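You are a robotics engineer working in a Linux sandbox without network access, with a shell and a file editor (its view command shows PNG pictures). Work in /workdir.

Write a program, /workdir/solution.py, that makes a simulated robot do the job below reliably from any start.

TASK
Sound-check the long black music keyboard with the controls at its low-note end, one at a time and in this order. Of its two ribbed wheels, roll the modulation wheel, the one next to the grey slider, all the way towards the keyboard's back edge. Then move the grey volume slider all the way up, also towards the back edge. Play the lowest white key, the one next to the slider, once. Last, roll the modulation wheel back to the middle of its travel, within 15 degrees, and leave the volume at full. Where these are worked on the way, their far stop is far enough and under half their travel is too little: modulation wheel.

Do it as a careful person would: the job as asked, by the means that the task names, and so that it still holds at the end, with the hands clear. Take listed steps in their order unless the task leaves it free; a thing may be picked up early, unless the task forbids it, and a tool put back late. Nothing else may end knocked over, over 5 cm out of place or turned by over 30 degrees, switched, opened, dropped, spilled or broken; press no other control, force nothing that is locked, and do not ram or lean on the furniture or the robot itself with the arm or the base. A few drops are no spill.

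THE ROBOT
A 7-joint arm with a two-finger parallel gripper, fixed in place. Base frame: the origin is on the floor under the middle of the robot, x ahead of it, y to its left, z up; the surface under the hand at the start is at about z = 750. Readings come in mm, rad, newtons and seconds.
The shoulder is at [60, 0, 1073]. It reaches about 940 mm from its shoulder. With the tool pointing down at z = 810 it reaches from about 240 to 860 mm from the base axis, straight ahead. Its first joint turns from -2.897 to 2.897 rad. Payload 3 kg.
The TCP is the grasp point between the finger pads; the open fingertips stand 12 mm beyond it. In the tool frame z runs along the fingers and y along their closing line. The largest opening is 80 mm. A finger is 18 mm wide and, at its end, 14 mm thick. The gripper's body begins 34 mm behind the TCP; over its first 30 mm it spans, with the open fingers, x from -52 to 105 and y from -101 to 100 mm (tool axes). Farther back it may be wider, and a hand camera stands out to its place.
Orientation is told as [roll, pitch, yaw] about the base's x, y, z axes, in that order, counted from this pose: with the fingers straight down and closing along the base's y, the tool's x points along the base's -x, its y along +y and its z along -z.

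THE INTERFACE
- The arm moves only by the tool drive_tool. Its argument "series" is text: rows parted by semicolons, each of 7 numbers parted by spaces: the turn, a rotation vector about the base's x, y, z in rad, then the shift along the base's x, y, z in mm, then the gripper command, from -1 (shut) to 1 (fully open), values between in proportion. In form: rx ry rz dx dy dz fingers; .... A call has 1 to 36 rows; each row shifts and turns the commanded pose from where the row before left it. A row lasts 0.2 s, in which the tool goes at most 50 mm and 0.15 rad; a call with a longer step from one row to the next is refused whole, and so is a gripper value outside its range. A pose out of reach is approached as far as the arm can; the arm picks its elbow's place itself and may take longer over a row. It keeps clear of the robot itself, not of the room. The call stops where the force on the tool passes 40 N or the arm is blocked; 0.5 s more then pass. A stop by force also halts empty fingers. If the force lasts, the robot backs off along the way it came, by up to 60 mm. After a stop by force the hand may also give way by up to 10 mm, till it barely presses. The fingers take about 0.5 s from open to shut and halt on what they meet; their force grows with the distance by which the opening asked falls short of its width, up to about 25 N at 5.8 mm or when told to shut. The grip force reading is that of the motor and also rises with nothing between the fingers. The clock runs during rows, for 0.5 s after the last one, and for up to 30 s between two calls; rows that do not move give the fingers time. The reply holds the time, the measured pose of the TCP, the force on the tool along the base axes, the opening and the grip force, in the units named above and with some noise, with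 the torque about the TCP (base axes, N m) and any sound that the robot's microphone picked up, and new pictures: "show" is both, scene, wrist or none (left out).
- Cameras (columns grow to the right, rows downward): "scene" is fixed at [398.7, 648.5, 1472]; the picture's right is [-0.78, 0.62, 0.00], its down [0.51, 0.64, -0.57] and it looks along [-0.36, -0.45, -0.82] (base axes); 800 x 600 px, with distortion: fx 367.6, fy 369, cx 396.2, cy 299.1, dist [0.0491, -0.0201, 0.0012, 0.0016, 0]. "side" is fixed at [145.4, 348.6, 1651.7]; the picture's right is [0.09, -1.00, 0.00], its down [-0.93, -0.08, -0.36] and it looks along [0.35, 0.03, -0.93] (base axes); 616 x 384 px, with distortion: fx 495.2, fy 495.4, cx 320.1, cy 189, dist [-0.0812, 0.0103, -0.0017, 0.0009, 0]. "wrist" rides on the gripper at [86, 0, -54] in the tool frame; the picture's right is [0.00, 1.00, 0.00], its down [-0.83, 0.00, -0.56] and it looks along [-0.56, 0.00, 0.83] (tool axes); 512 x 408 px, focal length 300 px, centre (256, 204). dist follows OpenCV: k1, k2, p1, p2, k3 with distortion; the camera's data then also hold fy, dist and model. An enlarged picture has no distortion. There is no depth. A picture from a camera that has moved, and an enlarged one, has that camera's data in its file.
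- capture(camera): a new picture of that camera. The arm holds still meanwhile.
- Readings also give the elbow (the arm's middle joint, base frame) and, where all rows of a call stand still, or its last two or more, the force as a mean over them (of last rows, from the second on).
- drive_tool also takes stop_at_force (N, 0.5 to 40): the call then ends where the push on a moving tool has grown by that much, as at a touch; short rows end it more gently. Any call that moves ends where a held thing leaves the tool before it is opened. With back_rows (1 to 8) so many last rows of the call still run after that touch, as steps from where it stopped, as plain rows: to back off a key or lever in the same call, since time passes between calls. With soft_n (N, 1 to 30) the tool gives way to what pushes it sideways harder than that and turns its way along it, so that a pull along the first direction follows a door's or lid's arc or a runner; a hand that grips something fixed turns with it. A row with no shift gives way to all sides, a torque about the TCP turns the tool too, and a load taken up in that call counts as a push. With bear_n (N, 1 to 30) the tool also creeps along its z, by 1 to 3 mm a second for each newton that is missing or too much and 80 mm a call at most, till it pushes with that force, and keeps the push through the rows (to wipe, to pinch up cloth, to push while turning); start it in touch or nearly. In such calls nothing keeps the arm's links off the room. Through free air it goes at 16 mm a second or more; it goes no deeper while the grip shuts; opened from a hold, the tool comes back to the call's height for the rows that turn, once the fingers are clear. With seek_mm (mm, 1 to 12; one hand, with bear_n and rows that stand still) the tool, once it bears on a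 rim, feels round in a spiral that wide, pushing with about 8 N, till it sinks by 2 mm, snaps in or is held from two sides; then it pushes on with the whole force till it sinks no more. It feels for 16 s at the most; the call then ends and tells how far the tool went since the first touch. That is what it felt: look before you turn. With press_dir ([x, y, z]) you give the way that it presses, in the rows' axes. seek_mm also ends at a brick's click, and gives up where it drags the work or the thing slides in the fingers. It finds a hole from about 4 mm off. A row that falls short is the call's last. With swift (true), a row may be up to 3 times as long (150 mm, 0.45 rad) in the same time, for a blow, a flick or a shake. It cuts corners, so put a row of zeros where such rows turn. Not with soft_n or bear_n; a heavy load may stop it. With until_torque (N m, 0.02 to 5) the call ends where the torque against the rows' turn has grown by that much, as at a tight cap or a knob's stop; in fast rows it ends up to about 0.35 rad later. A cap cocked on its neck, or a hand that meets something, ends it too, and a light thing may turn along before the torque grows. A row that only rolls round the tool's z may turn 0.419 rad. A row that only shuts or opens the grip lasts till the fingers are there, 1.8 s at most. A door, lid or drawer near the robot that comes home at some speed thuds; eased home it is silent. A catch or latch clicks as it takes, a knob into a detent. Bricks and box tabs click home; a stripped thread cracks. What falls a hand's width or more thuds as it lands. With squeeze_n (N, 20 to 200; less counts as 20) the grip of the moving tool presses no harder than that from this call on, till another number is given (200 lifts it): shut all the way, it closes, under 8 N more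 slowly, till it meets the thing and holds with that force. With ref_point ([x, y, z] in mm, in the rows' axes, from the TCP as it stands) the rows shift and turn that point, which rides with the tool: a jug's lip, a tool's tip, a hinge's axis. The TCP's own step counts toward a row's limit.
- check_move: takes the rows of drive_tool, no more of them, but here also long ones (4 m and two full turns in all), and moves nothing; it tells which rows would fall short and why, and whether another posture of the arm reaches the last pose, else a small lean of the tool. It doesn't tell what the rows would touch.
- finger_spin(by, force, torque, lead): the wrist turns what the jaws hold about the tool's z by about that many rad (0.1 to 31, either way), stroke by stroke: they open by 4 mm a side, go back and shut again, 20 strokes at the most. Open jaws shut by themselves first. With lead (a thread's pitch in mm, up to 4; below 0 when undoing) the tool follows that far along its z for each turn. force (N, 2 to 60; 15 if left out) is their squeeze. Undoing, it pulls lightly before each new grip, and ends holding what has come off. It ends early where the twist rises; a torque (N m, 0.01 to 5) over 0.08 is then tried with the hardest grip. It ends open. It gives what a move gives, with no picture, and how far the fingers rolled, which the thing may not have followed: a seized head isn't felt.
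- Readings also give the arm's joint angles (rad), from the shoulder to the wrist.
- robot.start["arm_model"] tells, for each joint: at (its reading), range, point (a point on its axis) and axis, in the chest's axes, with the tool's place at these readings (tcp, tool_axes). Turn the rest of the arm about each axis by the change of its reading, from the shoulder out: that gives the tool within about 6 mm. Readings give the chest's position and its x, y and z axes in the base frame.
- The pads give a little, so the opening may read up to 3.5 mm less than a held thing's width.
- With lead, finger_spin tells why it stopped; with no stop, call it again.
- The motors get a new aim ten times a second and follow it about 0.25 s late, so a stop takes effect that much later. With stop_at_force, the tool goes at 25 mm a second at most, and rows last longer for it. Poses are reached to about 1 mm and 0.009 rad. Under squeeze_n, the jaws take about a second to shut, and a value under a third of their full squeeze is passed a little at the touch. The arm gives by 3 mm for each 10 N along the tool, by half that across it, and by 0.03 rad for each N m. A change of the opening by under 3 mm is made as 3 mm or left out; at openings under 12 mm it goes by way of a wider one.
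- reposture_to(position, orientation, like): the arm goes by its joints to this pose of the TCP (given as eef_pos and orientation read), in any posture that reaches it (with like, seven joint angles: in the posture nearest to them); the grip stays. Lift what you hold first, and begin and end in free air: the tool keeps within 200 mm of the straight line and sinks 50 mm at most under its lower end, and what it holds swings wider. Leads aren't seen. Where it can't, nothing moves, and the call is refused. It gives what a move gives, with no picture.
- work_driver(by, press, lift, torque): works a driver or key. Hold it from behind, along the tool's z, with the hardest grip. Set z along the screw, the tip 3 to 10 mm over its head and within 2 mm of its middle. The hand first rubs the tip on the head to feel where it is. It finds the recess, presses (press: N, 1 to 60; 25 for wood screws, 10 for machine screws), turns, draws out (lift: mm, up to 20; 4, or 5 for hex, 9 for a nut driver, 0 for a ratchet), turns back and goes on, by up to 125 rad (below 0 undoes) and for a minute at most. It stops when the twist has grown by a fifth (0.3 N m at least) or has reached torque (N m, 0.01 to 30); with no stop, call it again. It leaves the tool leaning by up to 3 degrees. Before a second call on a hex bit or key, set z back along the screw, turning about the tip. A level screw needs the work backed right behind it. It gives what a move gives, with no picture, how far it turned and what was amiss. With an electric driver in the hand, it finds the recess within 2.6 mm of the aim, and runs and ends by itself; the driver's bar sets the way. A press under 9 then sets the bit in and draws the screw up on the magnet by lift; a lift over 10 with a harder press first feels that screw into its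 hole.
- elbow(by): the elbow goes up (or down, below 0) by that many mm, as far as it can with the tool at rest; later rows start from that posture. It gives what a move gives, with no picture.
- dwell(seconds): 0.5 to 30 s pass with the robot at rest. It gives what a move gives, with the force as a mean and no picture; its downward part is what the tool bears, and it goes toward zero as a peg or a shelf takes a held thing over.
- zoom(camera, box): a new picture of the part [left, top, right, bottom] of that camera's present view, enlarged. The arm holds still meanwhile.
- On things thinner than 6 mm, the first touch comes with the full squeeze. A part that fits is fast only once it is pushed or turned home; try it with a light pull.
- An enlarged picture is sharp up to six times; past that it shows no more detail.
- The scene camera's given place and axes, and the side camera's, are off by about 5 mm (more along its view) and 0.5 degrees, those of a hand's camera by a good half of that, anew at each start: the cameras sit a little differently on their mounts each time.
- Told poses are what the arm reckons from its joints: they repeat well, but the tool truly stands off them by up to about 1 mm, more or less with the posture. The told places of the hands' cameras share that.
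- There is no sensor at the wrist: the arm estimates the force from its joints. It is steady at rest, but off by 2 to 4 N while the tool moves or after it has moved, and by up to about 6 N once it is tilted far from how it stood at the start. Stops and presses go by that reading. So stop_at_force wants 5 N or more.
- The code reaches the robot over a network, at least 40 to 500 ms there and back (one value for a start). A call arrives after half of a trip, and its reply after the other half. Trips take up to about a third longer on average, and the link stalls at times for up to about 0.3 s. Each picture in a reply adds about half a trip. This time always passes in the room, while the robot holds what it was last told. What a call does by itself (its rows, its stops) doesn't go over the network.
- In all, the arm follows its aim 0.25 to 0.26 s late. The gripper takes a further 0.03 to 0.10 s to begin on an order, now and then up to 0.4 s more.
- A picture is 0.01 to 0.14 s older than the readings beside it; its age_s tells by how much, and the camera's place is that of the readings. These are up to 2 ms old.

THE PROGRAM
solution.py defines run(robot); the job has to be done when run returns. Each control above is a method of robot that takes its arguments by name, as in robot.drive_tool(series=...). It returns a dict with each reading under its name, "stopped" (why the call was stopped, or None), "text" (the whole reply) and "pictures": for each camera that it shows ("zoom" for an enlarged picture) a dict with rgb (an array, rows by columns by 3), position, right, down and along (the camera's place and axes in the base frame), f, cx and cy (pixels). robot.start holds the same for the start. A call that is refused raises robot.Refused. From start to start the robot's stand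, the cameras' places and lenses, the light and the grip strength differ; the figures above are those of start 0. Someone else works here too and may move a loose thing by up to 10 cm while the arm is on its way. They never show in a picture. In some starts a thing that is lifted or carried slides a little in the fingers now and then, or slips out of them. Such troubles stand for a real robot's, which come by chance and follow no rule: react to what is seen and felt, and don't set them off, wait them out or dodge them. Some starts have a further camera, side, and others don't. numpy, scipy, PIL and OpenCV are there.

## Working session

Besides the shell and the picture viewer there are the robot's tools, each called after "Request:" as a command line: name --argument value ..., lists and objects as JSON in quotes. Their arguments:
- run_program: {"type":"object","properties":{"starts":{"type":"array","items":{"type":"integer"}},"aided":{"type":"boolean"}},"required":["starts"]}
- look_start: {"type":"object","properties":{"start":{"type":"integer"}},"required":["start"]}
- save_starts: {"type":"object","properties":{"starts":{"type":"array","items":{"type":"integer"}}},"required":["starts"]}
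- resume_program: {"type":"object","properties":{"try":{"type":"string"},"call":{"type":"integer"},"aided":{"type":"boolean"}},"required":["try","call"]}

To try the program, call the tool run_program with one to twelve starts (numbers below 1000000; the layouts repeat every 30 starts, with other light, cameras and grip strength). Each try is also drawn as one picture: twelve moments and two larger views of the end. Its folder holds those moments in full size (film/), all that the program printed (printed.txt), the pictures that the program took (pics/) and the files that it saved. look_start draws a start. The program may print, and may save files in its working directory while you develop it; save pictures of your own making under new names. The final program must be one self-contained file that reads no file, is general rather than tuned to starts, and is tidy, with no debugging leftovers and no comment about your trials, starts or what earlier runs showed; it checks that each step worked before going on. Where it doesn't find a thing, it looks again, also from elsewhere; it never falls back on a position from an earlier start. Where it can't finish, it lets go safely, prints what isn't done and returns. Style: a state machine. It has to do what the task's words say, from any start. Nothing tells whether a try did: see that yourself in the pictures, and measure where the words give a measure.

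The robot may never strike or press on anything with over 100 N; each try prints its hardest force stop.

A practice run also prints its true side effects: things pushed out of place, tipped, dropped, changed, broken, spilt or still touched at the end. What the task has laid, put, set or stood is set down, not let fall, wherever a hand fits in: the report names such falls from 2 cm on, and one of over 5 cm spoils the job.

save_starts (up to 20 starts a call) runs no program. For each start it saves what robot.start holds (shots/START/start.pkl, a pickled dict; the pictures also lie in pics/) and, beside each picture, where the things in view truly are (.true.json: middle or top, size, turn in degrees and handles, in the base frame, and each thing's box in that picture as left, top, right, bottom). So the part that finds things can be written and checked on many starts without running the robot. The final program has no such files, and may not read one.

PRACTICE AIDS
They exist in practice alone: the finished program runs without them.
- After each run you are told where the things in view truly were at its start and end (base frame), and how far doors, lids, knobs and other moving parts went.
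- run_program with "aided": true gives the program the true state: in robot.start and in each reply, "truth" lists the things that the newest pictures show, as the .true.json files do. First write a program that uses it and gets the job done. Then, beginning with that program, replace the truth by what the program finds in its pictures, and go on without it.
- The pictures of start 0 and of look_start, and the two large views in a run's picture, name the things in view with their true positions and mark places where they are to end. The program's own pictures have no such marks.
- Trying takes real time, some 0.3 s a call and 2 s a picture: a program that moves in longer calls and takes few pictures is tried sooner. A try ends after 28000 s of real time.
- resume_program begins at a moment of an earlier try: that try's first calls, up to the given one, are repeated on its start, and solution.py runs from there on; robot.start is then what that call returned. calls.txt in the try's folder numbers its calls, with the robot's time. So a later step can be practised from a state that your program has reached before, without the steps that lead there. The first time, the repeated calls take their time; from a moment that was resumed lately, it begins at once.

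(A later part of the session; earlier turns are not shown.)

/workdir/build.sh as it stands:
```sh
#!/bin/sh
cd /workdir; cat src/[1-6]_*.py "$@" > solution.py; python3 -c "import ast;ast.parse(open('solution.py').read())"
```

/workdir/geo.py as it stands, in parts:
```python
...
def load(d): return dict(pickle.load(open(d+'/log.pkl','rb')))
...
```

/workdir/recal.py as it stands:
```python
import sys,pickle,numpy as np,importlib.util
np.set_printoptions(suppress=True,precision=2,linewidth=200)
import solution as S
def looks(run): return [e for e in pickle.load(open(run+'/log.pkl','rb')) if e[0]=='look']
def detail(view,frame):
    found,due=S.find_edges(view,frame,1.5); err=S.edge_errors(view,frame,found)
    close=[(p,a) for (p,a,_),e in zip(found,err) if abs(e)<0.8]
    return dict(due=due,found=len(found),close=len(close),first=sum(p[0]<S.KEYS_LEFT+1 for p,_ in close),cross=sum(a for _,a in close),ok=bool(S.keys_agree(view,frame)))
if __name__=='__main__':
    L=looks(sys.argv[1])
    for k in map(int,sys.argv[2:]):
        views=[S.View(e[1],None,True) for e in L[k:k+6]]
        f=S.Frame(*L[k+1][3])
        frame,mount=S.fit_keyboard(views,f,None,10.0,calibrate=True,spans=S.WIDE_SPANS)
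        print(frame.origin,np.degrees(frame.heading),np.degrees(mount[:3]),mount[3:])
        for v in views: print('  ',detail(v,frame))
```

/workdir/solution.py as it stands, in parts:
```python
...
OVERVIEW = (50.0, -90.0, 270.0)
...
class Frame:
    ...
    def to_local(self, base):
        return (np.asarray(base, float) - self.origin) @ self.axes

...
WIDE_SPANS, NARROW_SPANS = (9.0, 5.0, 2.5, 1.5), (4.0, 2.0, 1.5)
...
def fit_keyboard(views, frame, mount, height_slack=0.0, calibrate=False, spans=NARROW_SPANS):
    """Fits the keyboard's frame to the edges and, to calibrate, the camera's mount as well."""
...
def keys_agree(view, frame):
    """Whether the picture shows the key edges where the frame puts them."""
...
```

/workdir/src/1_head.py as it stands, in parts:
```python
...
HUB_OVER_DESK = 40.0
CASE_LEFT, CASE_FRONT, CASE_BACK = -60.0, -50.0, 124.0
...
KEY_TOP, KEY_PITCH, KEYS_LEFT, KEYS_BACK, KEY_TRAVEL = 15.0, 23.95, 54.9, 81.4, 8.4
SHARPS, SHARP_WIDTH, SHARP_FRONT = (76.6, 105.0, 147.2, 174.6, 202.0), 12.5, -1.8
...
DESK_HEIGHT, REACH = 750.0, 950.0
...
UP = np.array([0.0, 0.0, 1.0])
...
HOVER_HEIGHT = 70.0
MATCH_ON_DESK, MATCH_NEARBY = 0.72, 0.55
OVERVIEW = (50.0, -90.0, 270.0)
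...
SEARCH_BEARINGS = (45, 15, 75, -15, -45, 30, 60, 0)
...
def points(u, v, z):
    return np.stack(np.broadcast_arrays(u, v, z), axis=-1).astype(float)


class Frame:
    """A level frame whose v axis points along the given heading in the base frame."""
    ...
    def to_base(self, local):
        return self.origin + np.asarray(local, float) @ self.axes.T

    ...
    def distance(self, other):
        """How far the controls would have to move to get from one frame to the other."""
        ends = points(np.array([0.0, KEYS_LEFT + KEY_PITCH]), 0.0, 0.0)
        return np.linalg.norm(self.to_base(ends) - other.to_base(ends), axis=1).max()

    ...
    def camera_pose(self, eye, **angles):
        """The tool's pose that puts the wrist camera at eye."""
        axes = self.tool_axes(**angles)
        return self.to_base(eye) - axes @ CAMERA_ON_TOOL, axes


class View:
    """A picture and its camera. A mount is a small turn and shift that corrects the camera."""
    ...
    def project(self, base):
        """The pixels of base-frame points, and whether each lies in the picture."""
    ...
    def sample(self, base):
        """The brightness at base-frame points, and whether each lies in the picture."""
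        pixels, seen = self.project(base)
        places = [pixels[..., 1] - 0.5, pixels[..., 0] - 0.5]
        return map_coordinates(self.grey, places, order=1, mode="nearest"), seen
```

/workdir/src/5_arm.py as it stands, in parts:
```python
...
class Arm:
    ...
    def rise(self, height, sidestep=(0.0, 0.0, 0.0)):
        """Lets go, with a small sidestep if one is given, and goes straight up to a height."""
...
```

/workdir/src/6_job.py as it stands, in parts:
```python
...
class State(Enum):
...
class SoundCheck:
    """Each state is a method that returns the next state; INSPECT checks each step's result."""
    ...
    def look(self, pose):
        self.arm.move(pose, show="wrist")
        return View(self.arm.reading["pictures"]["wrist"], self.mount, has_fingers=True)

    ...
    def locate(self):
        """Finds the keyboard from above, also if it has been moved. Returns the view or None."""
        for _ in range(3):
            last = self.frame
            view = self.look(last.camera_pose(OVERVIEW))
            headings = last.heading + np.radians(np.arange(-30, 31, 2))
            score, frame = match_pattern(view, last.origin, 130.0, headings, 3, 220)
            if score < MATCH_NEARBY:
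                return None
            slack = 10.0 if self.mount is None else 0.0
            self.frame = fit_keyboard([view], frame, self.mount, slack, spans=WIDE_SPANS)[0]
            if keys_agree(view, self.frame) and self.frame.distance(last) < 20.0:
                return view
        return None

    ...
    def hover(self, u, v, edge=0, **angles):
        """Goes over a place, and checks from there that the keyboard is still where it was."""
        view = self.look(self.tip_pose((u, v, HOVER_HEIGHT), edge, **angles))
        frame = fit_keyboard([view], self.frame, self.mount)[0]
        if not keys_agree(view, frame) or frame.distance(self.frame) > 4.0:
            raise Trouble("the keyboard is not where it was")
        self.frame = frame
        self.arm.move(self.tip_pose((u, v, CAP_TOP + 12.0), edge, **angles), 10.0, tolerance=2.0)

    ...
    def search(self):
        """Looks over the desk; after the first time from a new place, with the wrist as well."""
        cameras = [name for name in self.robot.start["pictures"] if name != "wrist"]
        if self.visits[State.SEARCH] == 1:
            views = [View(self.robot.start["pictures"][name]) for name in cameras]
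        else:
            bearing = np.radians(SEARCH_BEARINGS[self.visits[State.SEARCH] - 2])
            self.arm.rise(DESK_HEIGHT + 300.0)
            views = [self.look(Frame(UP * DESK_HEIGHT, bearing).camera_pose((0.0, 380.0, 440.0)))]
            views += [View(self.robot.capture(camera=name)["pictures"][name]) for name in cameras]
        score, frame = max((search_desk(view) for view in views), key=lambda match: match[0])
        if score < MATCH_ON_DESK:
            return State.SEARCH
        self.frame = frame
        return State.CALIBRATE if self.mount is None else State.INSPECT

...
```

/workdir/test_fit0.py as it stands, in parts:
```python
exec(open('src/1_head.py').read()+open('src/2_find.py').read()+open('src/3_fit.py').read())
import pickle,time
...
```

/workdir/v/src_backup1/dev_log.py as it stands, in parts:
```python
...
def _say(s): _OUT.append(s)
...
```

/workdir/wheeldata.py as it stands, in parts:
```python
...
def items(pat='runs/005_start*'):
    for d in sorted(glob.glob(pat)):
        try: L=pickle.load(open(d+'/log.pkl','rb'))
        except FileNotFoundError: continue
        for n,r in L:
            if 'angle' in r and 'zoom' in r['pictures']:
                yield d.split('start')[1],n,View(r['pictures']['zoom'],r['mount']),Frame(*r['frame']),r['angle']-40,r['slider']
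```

```bash
cd /workdir && cat > src/2_find.py <<'EOF'
# ---- Finding the keyboard by its pattern

def on_sharp(u):
    in_octave = (u - KEYS_LEFT) % (7 * KEY_PITCH) + KEYS_LEFT
    return np.abs(in_octave[..., None] - SHARPS).min(axis=-1) <= SHARP_WIDTH / 2


def key_pattern(cell, length):
    """The low-note end from above, 1 on white keys and 0 elsewhere; rows run along v."""
    u, v = np.meshgrid(np.arange(CASE_LEFT, length), np.arange(CASE_FRONT, CASE_BACK))
    white = (u > KEYS_LEFT) & (v < KEYS_BACK) & ~(on_sharp(u) & (v >= SHARP_FRONT))
    return cv2.resize(white.astype(np.float32), None, fx=1 / cell, fy=1 / cell,
                      interpolation=cv2.INTER_AREA)


def correlate_visible(plan, seen, pattern):
    """Normalised correlation over what is seen; it fades where much of the pattern is unseen."""
    def total(image, kernel):
        return cv2.matchTemplate(image, kernel, cv2.TM_CCORR)

    ones = np.ones_like(pattern)
    count = np.maximum(total(seen, ones), 1.0)
    plan_mean, pattern_mean = total(plan * seen, ones) / count, total(seen, pattern) / count
    plan_spread = total(plan * plan * seen, ones) / count - plan_mean ** 2
    pattern_spread = total(seen, pattern * pattern) / count - pattern_mean ** 2
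    shared = total(plan * seen, pattern) / count - plan_mean * pattern_mean
    score = shared / np.sqrt((np.maximum(plan_spread, 0) + 0.02) * np.maximum(pattern_spread, 0.1))
    return score * np.minimum(1.0, count / (0.8 * pattern.size))


def match_pattern(view, centre, radius, headings, cell, length):
    """A (score, frame) for each heading, best first; the hub lies near centre, at its height."""
    size = 2 * int((radius + length) / cell)
    steps = (np.arange(2 * size) + 0.5 - size) * cell / 2
    grey, seen = view.sample(centre + points(steps[None, :], steps[:, None], KEY_TOP))
    plan = cv2.resize(np.dstack([np.log((grey + 20.0) / 100.0), seen]).astype(np.float32),
                      (size, size), interpolation=cv2.INTER_AREA)
    pattern = key_pattern(cell, length)
    matches = []
    for heading in headings:
        turn = cv2.getRotationMatrix2D(((size - 1) / 2,) * 2, np.degrees(heading) - 90.0, 1.0)
        brightness, seen = cv2.split(cv2.warpAffine(plan, turn, (size, size)))
        scores = correlate_visible(brightness, (seen > 0.99).astype(np.float32), pattern)
        _, score, _, (column, row) = cv2.minMaxLoc(scores)
        hub = [(column - size / 2) * cell - CASE_LEFT, (row - size / 2) * cell - CASE_FRONT, 0]
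        matches.append((score, Frame(Frame(centre, heading).to_base(hub), heading)))
    return sorted(matches, key=lambda match: -match[0])


def shows_low_end(view, frame):
    """Whether the picture holds the controls and, next to them, the stripes of the black keys."""
    def stripes(profile):
        return gaussian_filter1d(profile, 2) - gaussian_filter1d(profile, 14)

    def likeness(shift):
        places = points(u[:, None] + shift, np.arange(15.0, 70.0, 3.0), KEY_TOP + 5.0)
        seen = stripes(np.log(view.sample(frame.to_base(places))[0] + 20.0).mean(axis=1))
        return np.mean(seen * due) / np.sqrt((np.mean(seen ** 2) + 0.002) * np.mean(due ** 2))

    u = np.arange(KEYS_LEFT + KEY_PITCH / 2, KEYS_LEFT + 7.3 * KEY_PITCH)
    due = stripes(1.0 - on_sharp(u))
    return view.project(frame.origin)[1] and max(map(likeness, range(-10, 11, 2))) > MATCH_STRIPES


def search_desk(view):
    """Every believable (score, frame) for the keyboard within reach, turned any way."""
    centre = UP * (DESK_HEIGHT + HUB_OVER_DESK)
    rough = match_pattern(view, centre, REACH, np.radians(np.arange(0, 360, 6)), 8, 320)
    rough = [frame for _, frame in rough if np.linalg.norm(frame.origin - centre) < REACH]
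    turns = np.radians(np.arange(-6, 7, 2))
    fine = [match_pattern(view, frame.origin, 40.0, frame.heading + turns, 3, 320)[0]
            for frame in rough[:12]]
    return [(score, frame) for score, frame in fine
            if score > MATCH_ON_DESK and shows_low_end(view, frame)]


EOF
python3 - <<'EOF'
def sub(path, old, new):
    s=open(path).read(); assert s.count(old)==1,(path,old,s.count(old)); open(path,'w').write(s.replace(old,new))
J='/workdir/src/6_job.py'; H='/workdir/src/1_head.py'
sub(H,'MATCH_ON_DESK, MATCH_NEARBY = 0.72, 0.55','MATCH_ON_DESK, MATCH_NEARBY, MATCH_STRIPES = 0.7, 0.55, 0.7')
sub(J,'''match_pattern(view, last.origin, 130.0, headings, 3, 220)
''','''match_pattern(view, last.origin, 130.0, headings, 3, 220)[0]
''')
sub(J,'''        score, frame = max((search_desk(view) for view in views), key=lambda match: match[0])
        if score < MATCH_ON_DESK:
            return State.SEARCH
        self.frame = frame
''','''        matches = [match for view in views for match in search_desk(view)]
        if not matches:
            return State.SEARCH
        self.frame = max(matches, key=lambda match: match[0])[1]
''')
EOF
./build.sh src/dev_log.py
cat > test_coarse.py <<'EOF'
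import pickle,json,glob,time,sys
from solution import *
for s in sorted(int(x.split('/')[1]) for x in glob.glob('shots/*')):
    if s<int(sys.argv[1]): continue
    d=pickle.load(open(f'shots/{s}/start.pkl','rb'))
    T={}
    for f in glob.glob(f'shots/{s}/pics/*.true.json'):
        for x in json.load(open(f))['things']: T[x['name']]=x
    O=np.array(T['modulation wheel']['pivot'])
    out=f'{s:6d}'; t=time.time()
    for c,p in d['pictures'].items():
        M=search_desk(View(p,has_fingers=c=='wrist'))
        if not M: out+=f' | {c} none'; continue
        sc,fr=max(M,key=lambda m:m[0])
        out+=f' | {c} {sc:.2f} d{np.linalg.norm(fr.origin-O):.0f} a{np.degrees(fr.heading)-46.2:.0f} worst d{max(np.linalg.norm(m[1].origin-O) for m in M):.0f}'
    print(out,flush=True)
EOF
python3 test_coarse.py 0
```

```text
     0 | scene 0.85 d3 a-0 worst d10 | wrist none | side 0.85 d2 a-0 worst d13
     1 | scene 0.82 d4 a-0 worst d10 | wrist none | side 0.87 d6 a-0 worst d11
     2 | scene 0.87 d30 a-0 worst d42 | wrist none | side 0.87 d9 a2 worst d9
     3 | scene 0.86 d23 a-0 worst d23 | wrist none | side 0.87 d8 a-0 worst d34
     4 | scene 0.88 d13 a2 worst d30 | wrist none | side 0.87 d4 a-0 worst d11
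     5 | scene 0.84 d5 a-0 worst d9 | wrist none | side 0.89 d5 a-0 worst d24
     6 | scene 0.77 d22 a-0 worst d23 | wrist none | side 0.89 d2 a-0 worst d26
     7 | scene 0.89 d4 a-0 worst d21 | wrist none | side 0.73 d4 a-0 worst d4
     8 | scene 0.78 d3 a-0 worst d3 | wrist 0.79 d7 a2 worst d7 | side 0.87 d3 a-0 worst d10
     9 | scene 0.78 d15 a-0 worst d15 | wrist none | side 0.88 d6 a-0 worst d20
    10 | scene 0.84 d32 a2 worst d34 | wrist none | side 0.85 d4 a-0 worst d15
    11 | scene 0.89 d13 a2 worst d18 | wrist none | side 0.88 d3 a-0 worst d10
    12 | scene 0.83 d5 a-0 worst d10 | wrist none | side 0.81 d5 a-0 worst d5
    13 | scene 0.82 d18 a-0 worst d18 | wrist none | side 0.87 d3 a-0 worst d10
    14 | scene 0.86 d14 a2 worst d16 | wrist none | side 0.88 d8 a-0 worst d40
    15 | scene 0.88 d16 a-0 worst d38 | wrist none | side 0.88 d1 a-0 worst d13
    16 | scene 0.85 d10 a-0 worst d21 | wrist none | side 0.88 d4 a-0 worst d29
    17 | scene 0.88 d13 a-0 worst d25 | wrist none | side 0.77 d6 a-0 worst d9
    18 | scene 0.78 d14 a-0 worst d14 | wrist none | side 0.89 d3 a-0 worst d21
    19 | scene 0.89 d18 a2 worst d36 | wrist none | side 0.88 d5 a-0 worst d11
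    26 | scene 0.77 d2 a-0 worst d3 | wrist none | side 0.88 d5 a-0 worst d14
    27 | scene 0.86 d22 a2 worst d39 | wrist none | side 0.89 d3 a-0 worst d10
    28 | scene 0.89 d19 a2 worst d38 | wrist none | side 0.88 d8 a-0 worst d11
    29 | scene none | wrist none | side 0.88 d7 a-0 worst d13
    31 | scene none | wrist 0.72 d7 a-0 worst d11 | side 0.80 d6 a-0 worst d9
    47 | scene 0.89 d14 a-0 worst d38 | wrist 0.71 d4 a-0 worst d6 | side 0.74 d1 a-0 worst d1
    58 | scene 0.90 d18 a2 worst d35 | wrist none | side 0.88 d5 a-0 worst d27
    73 | scene 0.85 d10 a-0 worst d10 | wrist none | side 0.86 d1 a-0 worst d15
    99 | scene 0.87 d3 a2 worst d18 | wrist none | side 0.87 d2 a-0 worst d26
   134 | scene 0.89 d23 a2 worst d41 | wrist none | side 0.81 d4 a-0 worst d11
   277 | scene 0.90 d9 a-0 worst d21 | wrist none | side 0.89 d9 a-0 worst d13
   505 | scene 0.87 d14 a2 worst d14 | wrist none | side none
  1012 | scene 0.89 d26 a2 worst d44 | wrist none | side 0.86 d11 a-0 worst d15
  2346 | scene 0.77 d5 a-0 worst d6 | wrist none | side none
  7781 | scene 0.76 d1 a-0 worst d7 | wrist none | side 0.89 d10 a-0 worst d38
 15003 | scene 0.86 d26 a2 worst d42 | wrist none | side 0.88 d5 a-0 worst d10
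 48217 | scene none | wrist none | side 0.73 d2 a-0 worst d2
130555 | scene 0.86 d16 a2 worst d16 | wrist none | side 0.88 d3 a-0 worst d26
400021 | scene 0.75 d14 a-0 worst d19 | wrist none | side 0.88 d5 a-0 worst d27
777776 | scene 0.85 d10 a-0 worst d12 | wrist none | side 0.87 d8 a-0 worst d14
```

```bash
cd /workdir && cat > src/dev_lookouts.py <<'EOF'

def run(robot):
    job=SoundCheck(robot)
    for b in SEARCH_BEARINGS:
        job.arm.rise(DESK_HEIGHT + 300.0)
        v=job.look(Frame(UP * DESK_HEIGHT, np.radians(b)).camera_pose((0.0, 380.0, 440.0)))
        out=f'{b}: '
        for name,view in [('wrist',v),('scene',View(robot.capture(camera='scene')['pictures']['scene']))]:
            M=search_desk(view)
            if M:
                sc,fr=max(M,key=lambda m:m[0]); out+=f'{name} {sc:.2f} {fr.origin[:2].round()} {np.degrees(fr.heading):.0f} | '
            else: out+=name+' none | '
        print(out)
EOF
./build.sh src/dev_lookouts.py
```

```text
(no output)
```

Request:
run_program --starts '[29,48217,99]' --aided true

```text
start 29: the program ran to its end; ended at 53 s after 17 calls; force stops 0; side effects: none; picture: runs/012_start29/film.png
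truly, at the start (base frame, mm): modulation wheel middle [495.0, 432.0, 790.0], turned to -0.0 degrees (shut 0.0, open 80.0); volume slider middle [518.0, 409.0, 813.0], slid to 22.0 (shut 0.0, open 44.0); first octave c key middle [548.0, 393.0, 799.0], turned to -0.0 degrees (shut 0.0, open 3.0); pitch wheel middle [474.0, 453.0, 790.0], turned to -0.0 degrees (shut -40.0, open 40.0); first octave d key middle [568.0, 376.0, 799.0], turned to -0.0 degrees (shut 0.0, open 3.0); first octave e key middle [586.0, 357.0, 799.0], turned to -0.0 degrees (shut 0.0, open 3.0); first octave c sharp key middle [579.0, 408.0, 804.0], turned to -0.0 degrees (shut 0.0, open 3.0); octave up button middle [537.0, 475.0, 807.0], slid to -0.0 (shut 0.0, open 2.0); midi keyboard power switch middle [560.0, 453.0, 808.0], turned to 10.0 degrees (shut -10.0, open 10.0); first octave f key middle [599.0, 342.0, 799.0], turned to -0.0 degrees (shut 0.0, open 3.0); octave down button middle [515.0, 496.0, 807.0], slid to -0.0 (shut 0.0, open 2.0); first octave d sharp key middle [600.0, 388.0, 804.0], turned to -0.0 degrees (shut 0.0, open 3.0); first octave g key middle [618.0, 326.0, 799.0], turned to -0.0 degrees (shut 0.0, open 3.0); first octave f sharp key middle [630.0, 359.0, 804.0], turned to -0.0 degrees (shut 0.0, open 3.0); first octave a key middle [637.0, 308.0, 799.0], turned to -0.0 degrees (shut 0.0, open 3.0); first octave g sharp key middle [650.0, 340.0, 804.0], turned to -0.0 degrees (shut 0.0, open 3.0)
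truly, at the end (base frame, mm): modulation wheel middle [495.0, 432.0, 790.0], turned to -0.0 degrees (shut 0.0, open 80.0); volume slider middle [518.0, 409.0, 813.0], slid to 22.0 (shut 0.0, open 44.0); first octave c key middle [548.0, 393.0, 799.0], turned to -0.0 degrees (shut 0.0, open 3.0)
truly, parts that move: modulation wheel turns from 0 (shut) to 80 (open) degrees: -0 at the start, -0 to -0 on the way, -0 at the end; volume slider slides from 0 (shut) to 44 (open) mm: 22 at the start, 22 to 22 on the way, 22 at the end; first octave c key turns from 0 (shut) to 3 (open) degrees: -0 at the start, -0 to -0 on the way, -0 at the end; pitch wheel turns from -40 (shut) to 40 (open) degrees: -0 at the start, -0 to -0 on the way, -0 at the end; first octave d key turns from 0 (shut) to 3 (open) degrees: -0 at the start, -0 to -0 on the way, -0 at the end; first octave e key turns from 0 (shut) to 3 (open) degrees: -0 at the start, -0 to -0 on the way, -0 at the end; first octave c sharp key turns from 0 (shut) to 3 (open) degrees: -0 at the start, -0 to -0 on the way, -0 at the end; octave up button slides from 0 (shut) to 2 (open) mm: -0 at the start, -0 to -0 on the way, -0 at the end
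45: wrist 0.85 [495. 432.] 46 | scene 0.76 [486. 430.] 46 | 
15: wrist 0.88 [490. 426.] 48 | scene 0.76 [486. 430.] 46 | 
75: wrist none | scene 0.75 [489. 430.] 46 | 
-15: wrist none | scene 0.76 [486. 430.] 46 | 
-45: wrist none | scene 0.76 [486. 430.] 46 | 
30: wrist 0.90 [491. 427.] 48 | scene 0.76 [486. 430.] 46 | 
60: wrist none | scene 0.75 [486. 430.] 46 | 
0: wrist none | scene 0.76 [487. 428.] 46 |

start 48217: the program ran to its end; ended at 55 s after 17 calls; force stops 0; side effects: none; picture: runs/012_start48217/film.png
truly, at the start (base frame, mm): modulation wheel middle [530.0, 397.0, 790.0], turned to -0.0 degrees (shut 0.0, open 80.0); volume slider middle [553.0, 374.0, 813.0], slid to 22.0 (shut 0.0, open 44.0); first octave c key middle [583.0, 358.0, 799.0], turned to -0.0 degrees (shut 0.0, open 3.0); pitch wheel middle [509.0, 418.0, 790.0], turned to -0.0 degrees (shut -40.0, open 40.0); first octave d key middle [603.0, 341.0, 799.0], turned to -0.0 degrees (shut 0.0, open 3.0); octave down button middle [551.0, 461.0, 807.0], slid to -0.0 (shut 0.0, open 2.0); octave up button middle [572.0, 440.0, 807.0], slid to -0.0 (shut 0.0, open 2.0); first octave e key middle [621.0, 322.0, 799.0], turned to -0.0 degrees (shut 0.0, open 3.0); midi keyboard power switch middle [595.0, 418.0, 808.0], turned to 10.0 degrees (shut -10.0, open 10.0); first octave c sharp key middle [614.0, 373.0, 804.0], turned to -0.0 degrees (shut 0.0, open 3.0); first octave f key middle [634.0, 307.0, 799.0], turned to -0.0 degrees (shut 0.0, open 3.0); first octave d sharp key middle [635.0, 353.0, 804.0], turned to -0.0 degrees (shut 0.0, open 3.0); first octave g key middle [653.0, 291.0, 799.0], turned to -0.0 degrees (shut 0.0, open 3.0); first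 octave f sharp key middle [665.0, 324.0, 804.0], turned to -0.0 degrees (shut 0.0, open 3.0); microphone receiver middle [423.0, 523.0, 754.0], turned 40.0 degrees; first octave a key middle [672.0, 273.0, 799.0], turned to -0.0 degrees (shut 0.0, open 3.0)
truly, at the end (base frame, mm): modulation wheel middle [530.0, 397.0, 790.0], turned to -0.0 degrees (shut 0.0, open 80.0); volume slider middle [553.0, 374.0, 813.0], slid to 22.0 (shut 0.0, open 44.0); first octave c key middle [583.0, 358.0, 799.0], turned to -0.0 degrees (shut 0.0, open 3.0)
truly, parts that move: modulation wheel turns from 0 (shut) to 80 (open) degrees: -0 at the start, -0 to -0 on the way, -0 at the end; volume slider slides from 0 (shut) to 44 (open) mm: 22 at the start, 22 to 22 on the way, 22 at the end; first octave c key turns from 0 (shut) to 3 (open) degrees: -0 at the start, -0 to -0 on the way, -0 at the end; pitch wheel turns from -40 (shut) to 40 (open) degrees: -0 at the start, -0 to -0 on the way, -0 at the end; first octave d key turns from 0 (shut) to 3 (open) degrees: -0 at the start, -0 to -0 on the way, -0 at the end; octave down button slides from 0 (shut) to 2 (open) mm: -0 at the start, -0 to -0 on the way, -0 at the end; octave up button slides from 0 (shut) to 2 (open) mm: -0 at the start, -0 to -0 on the way, -0 at the end; first octave e key turns from 0 (shut) to 3 (open) degrees: -0 at the start, -0 to -0 on the way, -0 at the end
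45: wrist 0.82 [531. 397.] 46 | scene 0.72 [520. 396.] 46 | 
15: wrist 0.90 [530. 395.] 46 | scene 0.73 [520. 396.] 46 | 
75: wrist none | scene none | 
-15: wrist none | scene 0.73 [520. 396.] 46 | 
-45: wrist none | scene 0.73 [520. 396.] 46 | 
30: wrist 0.90 [531. 397.] 46 | scene 0.73 [520. 396.] 46 | 
60: wrist none | scene none | 
0: wrist none | scene 0.73 [520. 396.] 46 |

start 99: the program ran to its end; ended at 58 s after 17 calls; force stops 0; side effects: none; picture: runs/012_start99/film.png
truly, at the start (base frame, mm): modulation wheel middle [460.0, 467.0, 790.0], turned to -0.0 degrees (shut 0.0, open 80.0); volume slider middle [482.0, 444.0, 813.0], slid to 22.0 (shut 0.0, open 44.0); first octave c key middle [513.0, 428.0, 799.0], turned to -0.0 degrees (shut 0.0, open 3.0); usb stick middle [275.0, 651.0, 754.0], turned 25.0 degrees; usb dock middle [226.0, 764.0, 764.0], turned -45.0 degrees; usb stick middle [295.0, 691.0, 754.0], turned 33.0 degrees; card reader middle [131.0, 838.0, 763.0], turned -45.0 degrees; microphone receiver middle [353.0, 593.0, 754.0], turned 40.0 degrees; reader cord middle [212.0, 824.0, 754.0]; usb stick middle [341.0, 688.0, 754.0], turned 55.0 degrees; memory card middle [46.0, 882.0, 751.0], turned -35.0 degrees
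truly, at the end (base frame, mm): modulation wheel middle [460.0, 467.0, 790.0], turned to -0.0 degrees (shut 0.0, open 80.0); volume slider middle [482.0, 444.0, 813.0], slid to 22.0 (shut 0.0, open 44.0); first octave c key middle [513.0, 428.0, 799.0], turned to -0.0 degrees (shut 0.0, open 3.0)
truly, parts that move: modulation wheel turns from 0 (shut) to 80 (open) degrees: -0 at the start, -0 to -0 on the way, -0 at the end; volume slider slides from 0 (shut) to 44 (open) mm: 22 at the start, 22 to 22 on the way, 22 at the end; first octave c key turns from 0 (shut) to 3 (open) degrees: -0 at the start, -0 to -0 on the way, -0 at the end; pitch wheel turns from -40 (shut) to 40 (open) degrees: -0 at the start, -0 to -0 on the way, -0 at the end; first octave d key turns from 0 (shut) to 3 (open) degrees: -0 at the start, -0 to -0 on the way, -0 at the end; first octave e key turns from 0 (shut) to 3 (open) degrees: -0 at the start, -0 to -0 on the way, -0 at the end; first octave c sharp key turns from 0 (shut) to 3 (open) degrees: -0 at the start, -0 to -0 on the way, -0 at the end; octave up button slides from 0 (shut) to 2 (open) mm: -0 at the start, -0 to -0 on the way, -0 at the end
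45: wrist 0.87 [460. 468.] 46 | scene 0.87 [460. 470.] 48 | 
15: wrist 0.87 [457. 464.] 48 | scene 0.87 [460. 470.] 48 | 
75: wrist none | scene 0.87 [460. 470.] 48 | 
-15: wrist none | scene 0.79 [588. 360.] 46 | 
-45: wrist none | scene 0.87 [460. 470.] 48 | 
30: wrist 0.90 [459. 468.] 46 | scene 0.87 [460. 470.] 48 | 
60: wrist 0.74 [459. 468.] 46 | scene 0.87 [460. 470.] 48 | 
0: wrist 0.71 [583. 354.] 46 | scene 0.77 [460. 469.] 48 |
```

```bash
cd /workdir && ./build.sh && cat > t2.py <<'EOF'
import glob,pickle,numpy as np
from solution import *
from recal import looks
for run in sorted(glob.glob('runs/00[89]_*')):
    L=looks(run); out=run
    sc=[]
    for e in L:
        f=Frame(*e[3]); v=View(e[1],e[2],True)
        if np.linalg.norm(f.to_local(v.position)-OVERVIEW)>15: continue
        H=f.heading+np.radians(np.arange(-30,31,2))
        s,fr=match_pattern(v,f.origin,130.,H,3,220)[0]
        s2,fr2=match_pattern(v,f.to_base((168,0,0)),60.,H,3,220)[0]
        g=fit_keyboard([v],Frame(f.to_base((7*KEY_PITCH,0,0)),f.heading),e[2],0,spans=WIDE_SPANS)[0]
        sc.append((s,s2,bool(keys_agree(v,g))))
    sc=np.array(sc); print(run,sc.min(0).round(2),sc.max(0).round(2))
EOF
python3 t2.py
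cat > src/dev_shift.py <<'EOF'

# practice: pretend that the keyboard is elsewhere than believed
_search=SoundCheck.search
def _s(self):
    r=_search(self)
    if self.visits[State.SEARCH]==1:
        self.frame=Frame(self.frame.to_base((7*KEY_PITCH,0,0)),self.frame.heading)
    return r
SoundCheck.search=_s
_mp=match_pattern
def match_pattern(view,centre,radius,*a):
    r=_mp(view,centre,radius,*a)
    if radius==130: _say(f'{r[0][0]:.2f}')
    return r
_inspect=SoundCheck.inspect
_shifts={State.ROLL_TO_STOP:(70,-60,8),State.RAISE_VOLUME:(-24,0,0),State.PLAY_KEY:(24,0,0),State.ROLL_TO_MIDDLE:(-50,-80,-12)}
def _i(self):
    r=_inspect(self)
    if r in _shifts:
        u,v,a=_shifts.pop(r)
        self.frame=Frame(self.frame.to_base((u,v,0)),self.frame.heading+np.radians(a))
    return r
SoundCheck.inspect=_i
EOF
./build.sh src/dev_log.py src/dev_shift.py
```

```text
runs/008_start1 [0.78 0.78 0.  ] [0.81 0.81 0.  ]
runs/008_start9 [0.81 0.81 0.  ] [0.82 0.82 0.  ]
runs/009_start20 [0.79 0.79 0.  ] [0.8 0.8 0. ]
runs/009_start21 [0.82 0.82 0.  ] [0.84 0.84 0.  ]
runs/009_start22 [0.8 0.8 0. ] [0.82 0.82 0.  ]
runs/009_start23 [0.8 0.8 0. ] [0.81 0.81 0.  ]
runs/009_start24 [0.8 0.8 0. ] [0.81 0.81 0.  ]
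runs/009_start25 [0.8 0.8 0. ] [0.81 0.81 0.  ]
```

Request:
run_program --starts '[31,99]' --aided true

```text
start 31: the program ran to its end; ended at 275 s after 98 calls; force stops 0; side effects: none; picture: runs/013_start31/film.png
truly, at the start (base frame, mm): modulation wheel middle [531.0, 396.0, 790.0], turned to -0.0 degrees (shut 0.0, open 80.0); volume slider middle [553.0, 374.0, 813.0], slid to 22.0 (shut 0.0, open 44.0); first octave c key middle [583.0, 358.0, 799.0], turned to -0.0 degrees (shut 0.0, open 3.0); pitch wheel middle [509.0, 417.0, 790.0], turned to -0.0 degrees (shut -40.0, open 40.0); octave down button middle [551.0, 461.0, 807.0], slid to -0.0 (shut 0.0, open 2.0); octave up button middle [572.0, 440.0, 807.0], slid to -0.0 (shut 0.0, open 2.0); midi keyboard power switch middle [595.0, 418.0, 808.0], turned to 10.0 degrees (shut -10.0, open 10.0); first octave d key middle [603.0, 341.0, 799.0], turned to -0.0 degrees (shut 0.0, open 3.0); first octave c sharp key middle [614.0, 373.0, 804.0], turned to -0.0 degrees (shut 0.0, open 3.0); microphone receiver middle [423.0, 522.0, 754.0], turned 40.0 degrees; first octave e key middle [621.0, 322.0, 799.0], turned to -0.0 degrees (shut 0.0, open 3.0); first octave d sharp key middle [635.0, 353.0, 804.0], turned to -0.0 degrees (shut 0.0, open 3.0); first octave f key middle [634.0, 307.0, 799.0], turned to -0.0 degrees (shut 0.0, open 3.0); first octave f sharp key middle [665.0, 324.0, 804.0], turned to -0.0 degrees (shut 0.0, open 3.0); first octave g key middle [654.0, 291.0, 799.0], turned to -0.0 degrees (shut 0.0, open 3.0); usb stick middle [346.0, 580.0, 754.0], turned 25.0 degrees
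truly, at the end (base frame, mm): modulation wheel middle [531.0, 397.0, 790.0], turned to 41.3 degrees (shut 0.0, open 80.0); volume slider middle [568.0, 389.0, 813.0], slid to 44.0 (shut 0.0, open 44.0); first octave c key middle [583.0, 358.0, 799.0], turned to -0.0 degrees (shut 0.0, open 3.0); first octave c sharp key middle [614.0, 373.0, 804.0], turned to -0.0 degrees (shut 0.0, open 3.0); midi keyboard power switch middle [595.0, 418.0, 808.0], turned to 10.0 degrees (shut -10.0, open 10.0); first octave d key middle [603.0, 341.0, 799.0], turned to -0.0 degrees (shut 0.0, open 3.0); first octave d sharp key middle [635.0, 353.0, 804.0], turned to -0.0 degrees (shut 0.0, open 3.0); octave up button middle [572.0, 440.0, 807.0], slid to -0.0 (shut 0.0, open 2.0); first octave e key middle [621.0, 322.0, 799.0], turned to -0.0 degrees (shut 0.0, open 3.0); octave down button middle [551.0, 461.0, 807.0], slid to -0.0 (shut 0.0, open 2.0); first octave f key middle [634.0, 307.0, 799.0], turned to -0.0 degrees (shut 0.0, open 3.0); first octave f sharp key middle [665.0, 324.0, 804.0], turned to -0.0 degrees (shut 0.0, open 3.0); pitch wheel middle [509.0, 417.0, 790.0], turned to -0.0 degrees (shut -40.0, open 40.0); first octave g key middle [654.0, 291.0, 799.0], turned to -0.0 degrees (shut 0.0, open 3.0); first octave g sharp key middle [685.0, 305.0, 804.0], turned to -0.0 degrees (shut 0.0, open 3.0); first octave a key middle [672.0, 273.0, 799.0], turned to -0.0 degrees (shut 0.0, open 3.0)
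truly, parts that move: modulation wheel turns from 0 (shut) to 80 (open) degrees: -0 at the start, -0 to 80 on the way, 41.3 at the end; volume slider slides from 0 (shut) to 44 (open) mm: 22 at the start, 22 to 44 on the way, 44 at the end; first octave c key turns from 0 (shut) to 3 (open) degrees: -0 at the start, -0 to -0 on the way, -0 at the end; pitch wheel turns from -40 (shut) to 40 (open) degrees: -0 at the start, -0 to -0 on the way, -0 at the end; octave down button slides from 0 (shut) to 2 (open) mm: -0 at the start, -0 to -0 on the way, -0 at the end; octave up button slides from 0 (shut) to 2 (open) mm: -0 at the start, -0 to -0 on the way, -0 at the end; midi keyboard power switch turns from -10 (shut) to 10 (open) degrees: 10 at the start, 10 to 10 on the way, 10 at the end; first octave d key turns from 0 (shut) to 3 (open) degrees: -0 at the start, -0 to 3.4 on the way, -0 at the end
CALIBRATE: the views of the keyboard disagree
ROLL_TO_STOP: the keyboard is not where it was
RAISE_VOLUME: the keyboard is not where it was
ROLL_TO_MIDDLE: the keyboard is not where it was
Sound check done; the wheel is +2 degrees off its middle.
0.67 | 0.66 | 0.66 | 0.66 | 0.66 | 0.66 | cal [655.6 279.9 792.2] 46.04 mount None | 0.80 | cal [532.1 396.9 790.3] 46.03 mount [ 0.8  0.2 -0.1] | 0.81 | read -38.5 -1.2 | 0.81 | 0.69 | 0.81 | read -38.5 -1.4 | 0.81 | hover [ 0.1 -0.4] | felt +0.3 | felt +0.4 | 0.81 | read 39.5 -1.2 | 0.81 | 0.83 | 0.81 | read 39.0 -1.4 | 0.80 | hover [-0.2 -0.2] | felt -0.4 | 0.80 | read 38.5 20.4 | 0.81 | hover [ 0.3 -0.1] | key clicks 1 | 0.78 | 0.81 | read 39.0 20.8 | 0.80 | 0.87 | 0.81 | read 39.0 20.6 | 0.80 | hover [-0.3 -0.2] | felt -0.4 | 0.80 | read 2.0 20.8 | 0.81

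start 99: the program ran to its end; ended at 155 s after 43 calls; force stops 0; side effects: none; picture: runs/013_start99/film.png
truly, at the start (base frame, mm): modulation wheel middle [460.0, 467.0, 790.0], turned to -0.0 degrees (shut 0.0, open 80.0); volume slider middle [482.0, 444.0, 813.0], slid to 22.0 (shut 0.0, open 44.0); first octave c key middle [513.0, 428.0, 799.0], turned to -0.0 degrees (shut 0.0, open 3.0); usb stick middle [275.0, 651.0, 754.0], turned 25.0 degrees; usb dock middle [226.0, 764.0, 764.0], turned -45.0 degrees; usb stick middle [295.0, 691.0, 754.0], turned 33.0 degrees; card reader middle [131.0, 838.0, 763.0], turned -45.0 degrees; microphone receiver middle [353.0, 593.0, 754.0], turned 40.0 degrees; reader cord middle [212.0, 824.0, 754.0]; usb stick middle [341.0, 688.0, 754.0], turned 55.0 degrees; memory card middle [46.0, 882.0, 751.0], turned -35.0 degrees
truly, at the end (base frame, mm): modulation wheel middle [460.0, 467.0, 790.0], turned to -0.0 degrees (shut 0.0, open 80.0); volume slider middle [482.0, 444.0, 813.0], slid to 22.0 (shut 0.0, open 44.0); first octave c key middle [513.0, 428.0, 799.0], turned to -0.0 degrees (shut 0.0, open 3.0); second octave f key middle [685.0, 262.0, 799.0], turned to -0.0 degrees (shut 0.0, open 3.0); second octave f sharp key middle [716.0, 279.0, 804.0], turned to -0.0 degrees (shut 0.0, open 3.0); second octave e key middle [672.0, 276.0, 799.0], turned to -0.0 degrees (shut 0.0, open 3.0); second octave d sharp key middle [686.0, 308.0, 804.0], turned to -0.0 degrees (shut 0.0, open 3.0); second octave g key middle [704.0, 245.0, 799.0], turned to -0.0 degrees (shut 0.0, open 3.0); second octave d key middle [654.0, 295.0, 799.0], turned to -0.0 degrees (shut 0.0,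 open 3.0); second octave g sharp key middle [736.0, 260.0, 804.0], turned to -0.0 degrees (shut 0.0, open 3.0); second octave c sharp key middle [665.0, 328.0, 804.0], turned to -0.0 degrees (shut 0.0, open 3.0); second octave a key middle [723.0, 227.0, 799.0], turned to -0.0 degrees (shut 0.0, open 3.0); second octave c key middle [634.0, 312.0, 799.0], turned to -0.0 degrees (shut 0.0, open 3.0); second octave a sharp key middle [756.0, 241.0, 804.0], turned to -0.0 degrees (shut 0.0, open 3.0); second octave b key middle [740.0, 209.0, 799.0], turned to -0.0 degrees (shut 0.0, open 3.0); first octave b key middle [619.0, 325.0, 799.0], turned to -0.0 degrees (shut 0.0, open 3.0)
truly, parts that move: modulation wheel turns from 0 (shut) to 80 (open) degrees: -0 at the start, -0 to -0 on the way, -0 at the end; volume slider slides from 0 (shut) to 44 (open) mm: 22 at the start, 22 to 22 on the way, 22 at the end; first octave c key turns from 0 (shut) to 3 (open) degrees: -0 at the start, -0 to -0 on the way, -0 at the end; first octave a sharp key turns from 0 (shut) to 3 (open) degrees: -0 at the start, -0 to -0 on the way, -0 at the end; first octave b key turns from 0 (shut) to 3 (open) degrees: -0 at the start, -0 to -0 on the way, -0 at the end; second octave c key turns from 0 (shut) to 3 (open) degrees: -0 at the start, -0 to -0 on the way, -0 at the end; second octave c sharp key turns from 0 (shut) to 3 (open) degrees: -0 at the start, -0 to -0 on the way, -0 at the end; first octave a key turns from 0 (shut) to 3 (open) degrees: -0 at the start, -0 to -0 on the way, -0 at the end
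CALIBRATE: the views of the keyboard disagree
CALIBRATE: the views of the keyboard disagree
CALIBRATE: the views of the keyboard disagree
CALIBRATE: the views of the keyboard disagree
CALIBRATE: the views of the keyboard disagree
CALIBRATE: the views of the keyboard disagree
Not done: roll the modulation wheel to its stop; move the volume slider to full; play the lowest white key; roll the wheel to its middle
0.68 | 0.68 | 0.68 | 0.68 | 0.68 | 0.68
```

```bash
cd /workdir && ./build.sh && cat > t3.py <<'EOF'
import glob,pickle,numpy as np
from solution import *
from recal import looks
np.set_printoptions(precision=2,suppress=True,linewidth=200)
def ratio(view,frame):
    out=[]
    for side in (-1,1):
        g,seen=view.sample(frame.to_base(points(KEYS_LEFT+side*np.arange(4.,17.,2)[:,None],np.arange(-45.,-6.,3),KEY_TOP)))
        out.append((np.median(g[seen]) if seen.any() else np.nan,seen.mean()))
    return out[0][0]/out[1][0],out[0][1],out[1][1]
R={}
for run in sorted(glob.glob('runs/00[89]_*')):
    for e in looks(run):
        f=Frame(*e[3]); v=View(e[1],e[2],True)
        eye=tuple((np.round(f.to_local(v.position)/1)).astype(int))
        key=min(R,key=lambda k:np.linalg.norm(np.subtract(k,eye)),default=None)
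        if key is None or np.linalg.norm(np.subtract(key,eye))>18: key=eye; R[key]=[]
        R[key].append(list(ratio(v,f))+[ratio(v,Frame(f.to_base((s,0,0)),f.heading))[0] for s in (-48,-24,24,48,168)])
for k,r in R.items():
    r=np.array(r); print(np.array(k),len(r),'true max',r[:,0].max().round(2),'seen',r[:,1:3].min(0),'shifted min',np.nanmin(r[:,3:],0))
EOF
python3 t3.py 2>/dev/null
```

```text
[ 51 -89 270] 91 true max 0.32 seen [1. 1.] shifted min [0.59 0.92 0.93 1.   1.01]
[ 90 -19 180] 9 true max 0.27 seen [1. 1.] shifted min [0.96 0.78 0.95 0.94 1.02]
[  90 -129  169] 9 true max 0.47 seen [1. 1.] shifted min [0.96 0.93 0.69 0.78 1.01]
[169 -19 190] 9 true max 0.19 seen [1. 1.] shifted min [0.91 0.89 0.94 0.97  nan]
[ 69 -58 149] 9 true max 0.29 seen [1. 1.] shifted min [0.91 0.46 0.96 1.    nan]
[ 59 -39 189] 9 true max 0.44 seen [0.13 0.92] shifted min [ nan  nan 0.82 0.96 1.01]
[-117   -1  191] 41 true max 0.33 seen [1.   0.71] shifted min [0.64 1.03  nan  nan  nan]
[   2 -115  135] 8 true max 0.4 seen [1. 1.] shifted min [0.96 0.98 0.96 1.01  nan]
[  35 -103  129] 9 true max 0.47 seen [1. 1.] shifted min [0.97 0.91 0.97 0.31  nan]
[150 -27 130] 8 true max 0.18 seen [1. 1.] shifted min [ nan 0.92 0.97 2.38  nan]
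[  3 -50 122] 8 true max 0.35 seen [0.85 0.85] shifted min [0.65 0.95 1.    nan  nan]
```

```bash
cd /workdir && cat > t4.py <<'EOF'
import glob,pickle,numpy as np
from solution import *
from recal import looks
np.set_printoptions(precision=2,suppress=True,linewidth=200)
def on_white(u,v): return (u > KEYS_LEFT) & (v < KEYS_BACK) & ~(on_sharp(u) & (v >= SHARP_FRONT))
def margin(view,frame):
    u,v=np.meshgrid(np.arange(0,250,2.0),np.arange(-45,78,3.0))
    grey,seen=view.sample(frame.to_base(points(u,v,KEY_TOP)))
    if seen.sum()<50: return np.nan
    g=np.log(grey[seen]+20); g=(g-g.mean())/g.std()
    fits=[]
    for k in range(-7,8):
        w=on_white(u+k*KEY_PITCH,v)[seen]
        fits.append(np.mean(g*w)/(w.std()+0.02))
    f0=fits.pop(7)
    return f0-max(fits)
R={}
for run in sorted(glob.glob('runs/00[89]_*')+glob.glob('runs/005_*/xx')):
    for e in looks(run):
        f=Frame(*e[3]); v=View(e[1],e[2],True)
        eye=tuple((np.round(f.to_local(v.position)/1)).astype(int))
        key=min(R,key=lambda k:np.linalg.norm(np.subtract(k,eye)),default=None)
        if key is None or np.linalg.norm(np.subtract(key,eye))>18: key=eye; R[key]=[]
        R[key].append([margin(v,Frame(f.to_base((s*KEY_PITCH,0,0)),f.heading)) for s in (0,-4,-3,-2,-1,1,2,3,4,7)])
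for k,r in R.items():
    r=np.array(r); print(np.array(k),len(r),'true min',r[:,0].min().round(2),'shifted max',np.nanmax(r[:,1:],0))
EOF
python3 t4.py 2>/dev/null
```

```text
[ 51 -89 270] 91 true min -0.11 shifted max [-0.41 -0.31 -0.17  0.01 -0.12 -0.02 -0.18 -0.24 -0.25]
[ 90 -19 180] 9 true min 0.27 shifted max [-0.49 -0.41 -0.44 -0.33 -0.33 -0.56 -0.48 -0.41 -0.46]
[  90 -129  169] 9 true min 0.25 shifted max [-0.57 -0.48 -0.56 -0.39 -0.37 -0.5  -0.23 -0.19 -0.46]
[169 -19 190] 9 true min 0.24 shifted max [-0.48 -0.58 -0.52 -0.21 -0.32 -0.38 -0.26 -0.34   nan]
[ 69 -58 149] 9 true min 0.22 shifted max [-0.43 -0.37 -0.38 -0.19 -0.26 -0.4  -0.32 -0.38 -0.5 ]
[ 59 -39 189] 9 true min -0.23 shifted max [-0.18 -0.41 -0.55 -0.27 -0.17 -0.23  0.13  0.01  0.02]
[-117   -1  191] 41 true min 0.39 shifted max [-0.39 -0.28 -0.47 -0.32 -0.85 -0.72 -0.46   nan   nan]
[   2 -115  135] 8 true min 0.38 shifted max [-0.46 -0.52 -0.54 -0.36 -0.45 -0.65 -0.53 -0.8    nan]
[  35 -103  129] 9 true min 0.27 shifted max [-0.47 -0.46 -0.43 -0.3  -0.3  -0.39 -0.34 -0.7  -0.42]
[150 -27 130] 8 true min 0.32 shifted max [-0.47 -0.52 -0.6  -0.5  -0.34 -0.56 -0.42 -0.48   nan]
[  3 -50 122] 8 true min 0.27 shifted max [-0.37 -0.33 -0.43 -0.28 -0.47 -0.9  -0.46 -0.63   nan]
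```

```bash
cd /workdir && python3 - <<'EOF'
def sub(path, old, new):
    s=open(path).read(); assert s.count(old)==1,(path,old,s.count(old)); open(path,'w').write(s.replace(old,new))
F='src/2_find.py'; G='src/3_fit.py'; J='src/6_job.py'
sub(F,'''def key_pattern(cell, length):
    """The low-note end from above, 1 on white keys and 0 elsewhere; rows run along v."""
    u, v = np.meshgrid(np.arange(CASE_LEFT, length), np.arange(CASE_FRONT, CASE_BACK))
    white = (u > KEYS_LEFT) & (v < KEYS_BACK) & ~(on_sharp(u) & (v >= SHARP_FRONT))
    return cv2.resize(white.astype(np.float32), None, fx=1 / cell, fy=1 / cell,
''','''def on_white_key(u, v):
    return (u > KEYS_LEFT) & (v < KEYS_BACK) & ~(on_sharp(u) & (v >= SHARP_FRONT))


def key_pattern(cell, length):
    """The low-note end from above, 1 on white keys and 0 elsewhere; rows run along v."""
    u, v = np.meshgrid(np.arange(CASE_LEFT, length), np.arange(CASE_FRONT, CASE_BACK))
    return cv2.resize(on_white_key(u, v).astype(np.float32), None, fx=1 / cell, fy=1 / cell,
''')
s=open(G).read().rstrip('\n')+'''


def keys_count_right(view, frame):
    """The key edges repeat, so the pattern must also fit better than if shifted by whole keys."""
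    u, v = np.meshgrid(np.arange(0.0, 250.0, 2.0), np.arange(-45.0, 78.0, 3.0))
    grey, seen = view.sample(frame.to_base(points(u, v, KEY_TOP)))
    if not seen.any():
        return False
    brightness = np.log(grey[seen] + 20.0)
    patterns = {keys: on_white_key(u + keys * KEY_PITCH, v)[seen] for keys in range(-7, 8)}
    fits = {keys: np.mean((brightness - brightness.mean()) * white) / (white.std() + 0.02)
            for keys, white in patterns.items()}
    return max(fits, key=fits.get) == 0


'''
open(G,'w').write(s)
sub(J,'''            if keys_agree(view, self.frame) and self.frame.distance(last) < 20.0:
                return view
''','''            if self.frame.distance(last) < 20.0 and keys_agree(view, self.frame):
                return view if keys_count_right(view, self.frame) else None
''')
sub(J,'''        if not keys_agree(view, frame) or frame.distance(self.frame) > 4.0:
            raise''','''        if not (frame.distance(self.frame) <= 4.0 and keys_agree(view, frame)
                and keys_count_right(view, frame)):
            raise''')
EOF
./build.sh; cat > t5.py <<'EOF'
exec(open('t4.py').read().split('R={}')[0])
R={}
for run in sorted(glob.glob('runs/00[89]_*')):
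    for e in looks(run):
        f=Frame(*e[3]); v=View(e[1],e[2],True)
        eye=f.to_local(v.position)
        if np.linalg.norm(eye-OVERVIEW)<25:
            key='over'
            f=match_pattern(v,f.origin,130.,f.heading+np.radians(np.arange(-30,31,2)),3,220)[0][1]
            f=fit_keyboard([v],f,e[2],10. if e[2] is None else 0,spans=WIDE_SPANS)[0]
        elif eye[2]<142: key='hover'; f=fit_keyboard([v],f,e[2])[0]
        else: continue
        R.setdefault(key,[]).append([margin(v,Frame(f.to_base((s*KEY_PITCH,0,0)),f.heading)) for s in (0,-4,-3,-2,-1,1,2,3,4,7)]+[keys_count_right(v,f)])
for k,r in R.items():
    r=np.array(r); print(k,len(r),'true min',r[:,0].min().round(2),'shifted max',np.nanmax(r[:,1:-1],0),r[:,-1].min())
EOF
python3 t5.py 2>/dev/null; ./build.sh src/dev_log.py src/dev_shift.py
```

```text
over 91 true min 0.28 shifted max [-0.47 -0.45 -0.47 -0.37 -0.4  -0.6  -0.45 -0.48 -0.43] 1.0
hover 31 true min 0.27 shifted max [-0.37 -0.33 -0.43 -0.28 -0.35 -0.4  -0.36 -0.55 -0.49] 1.0
```

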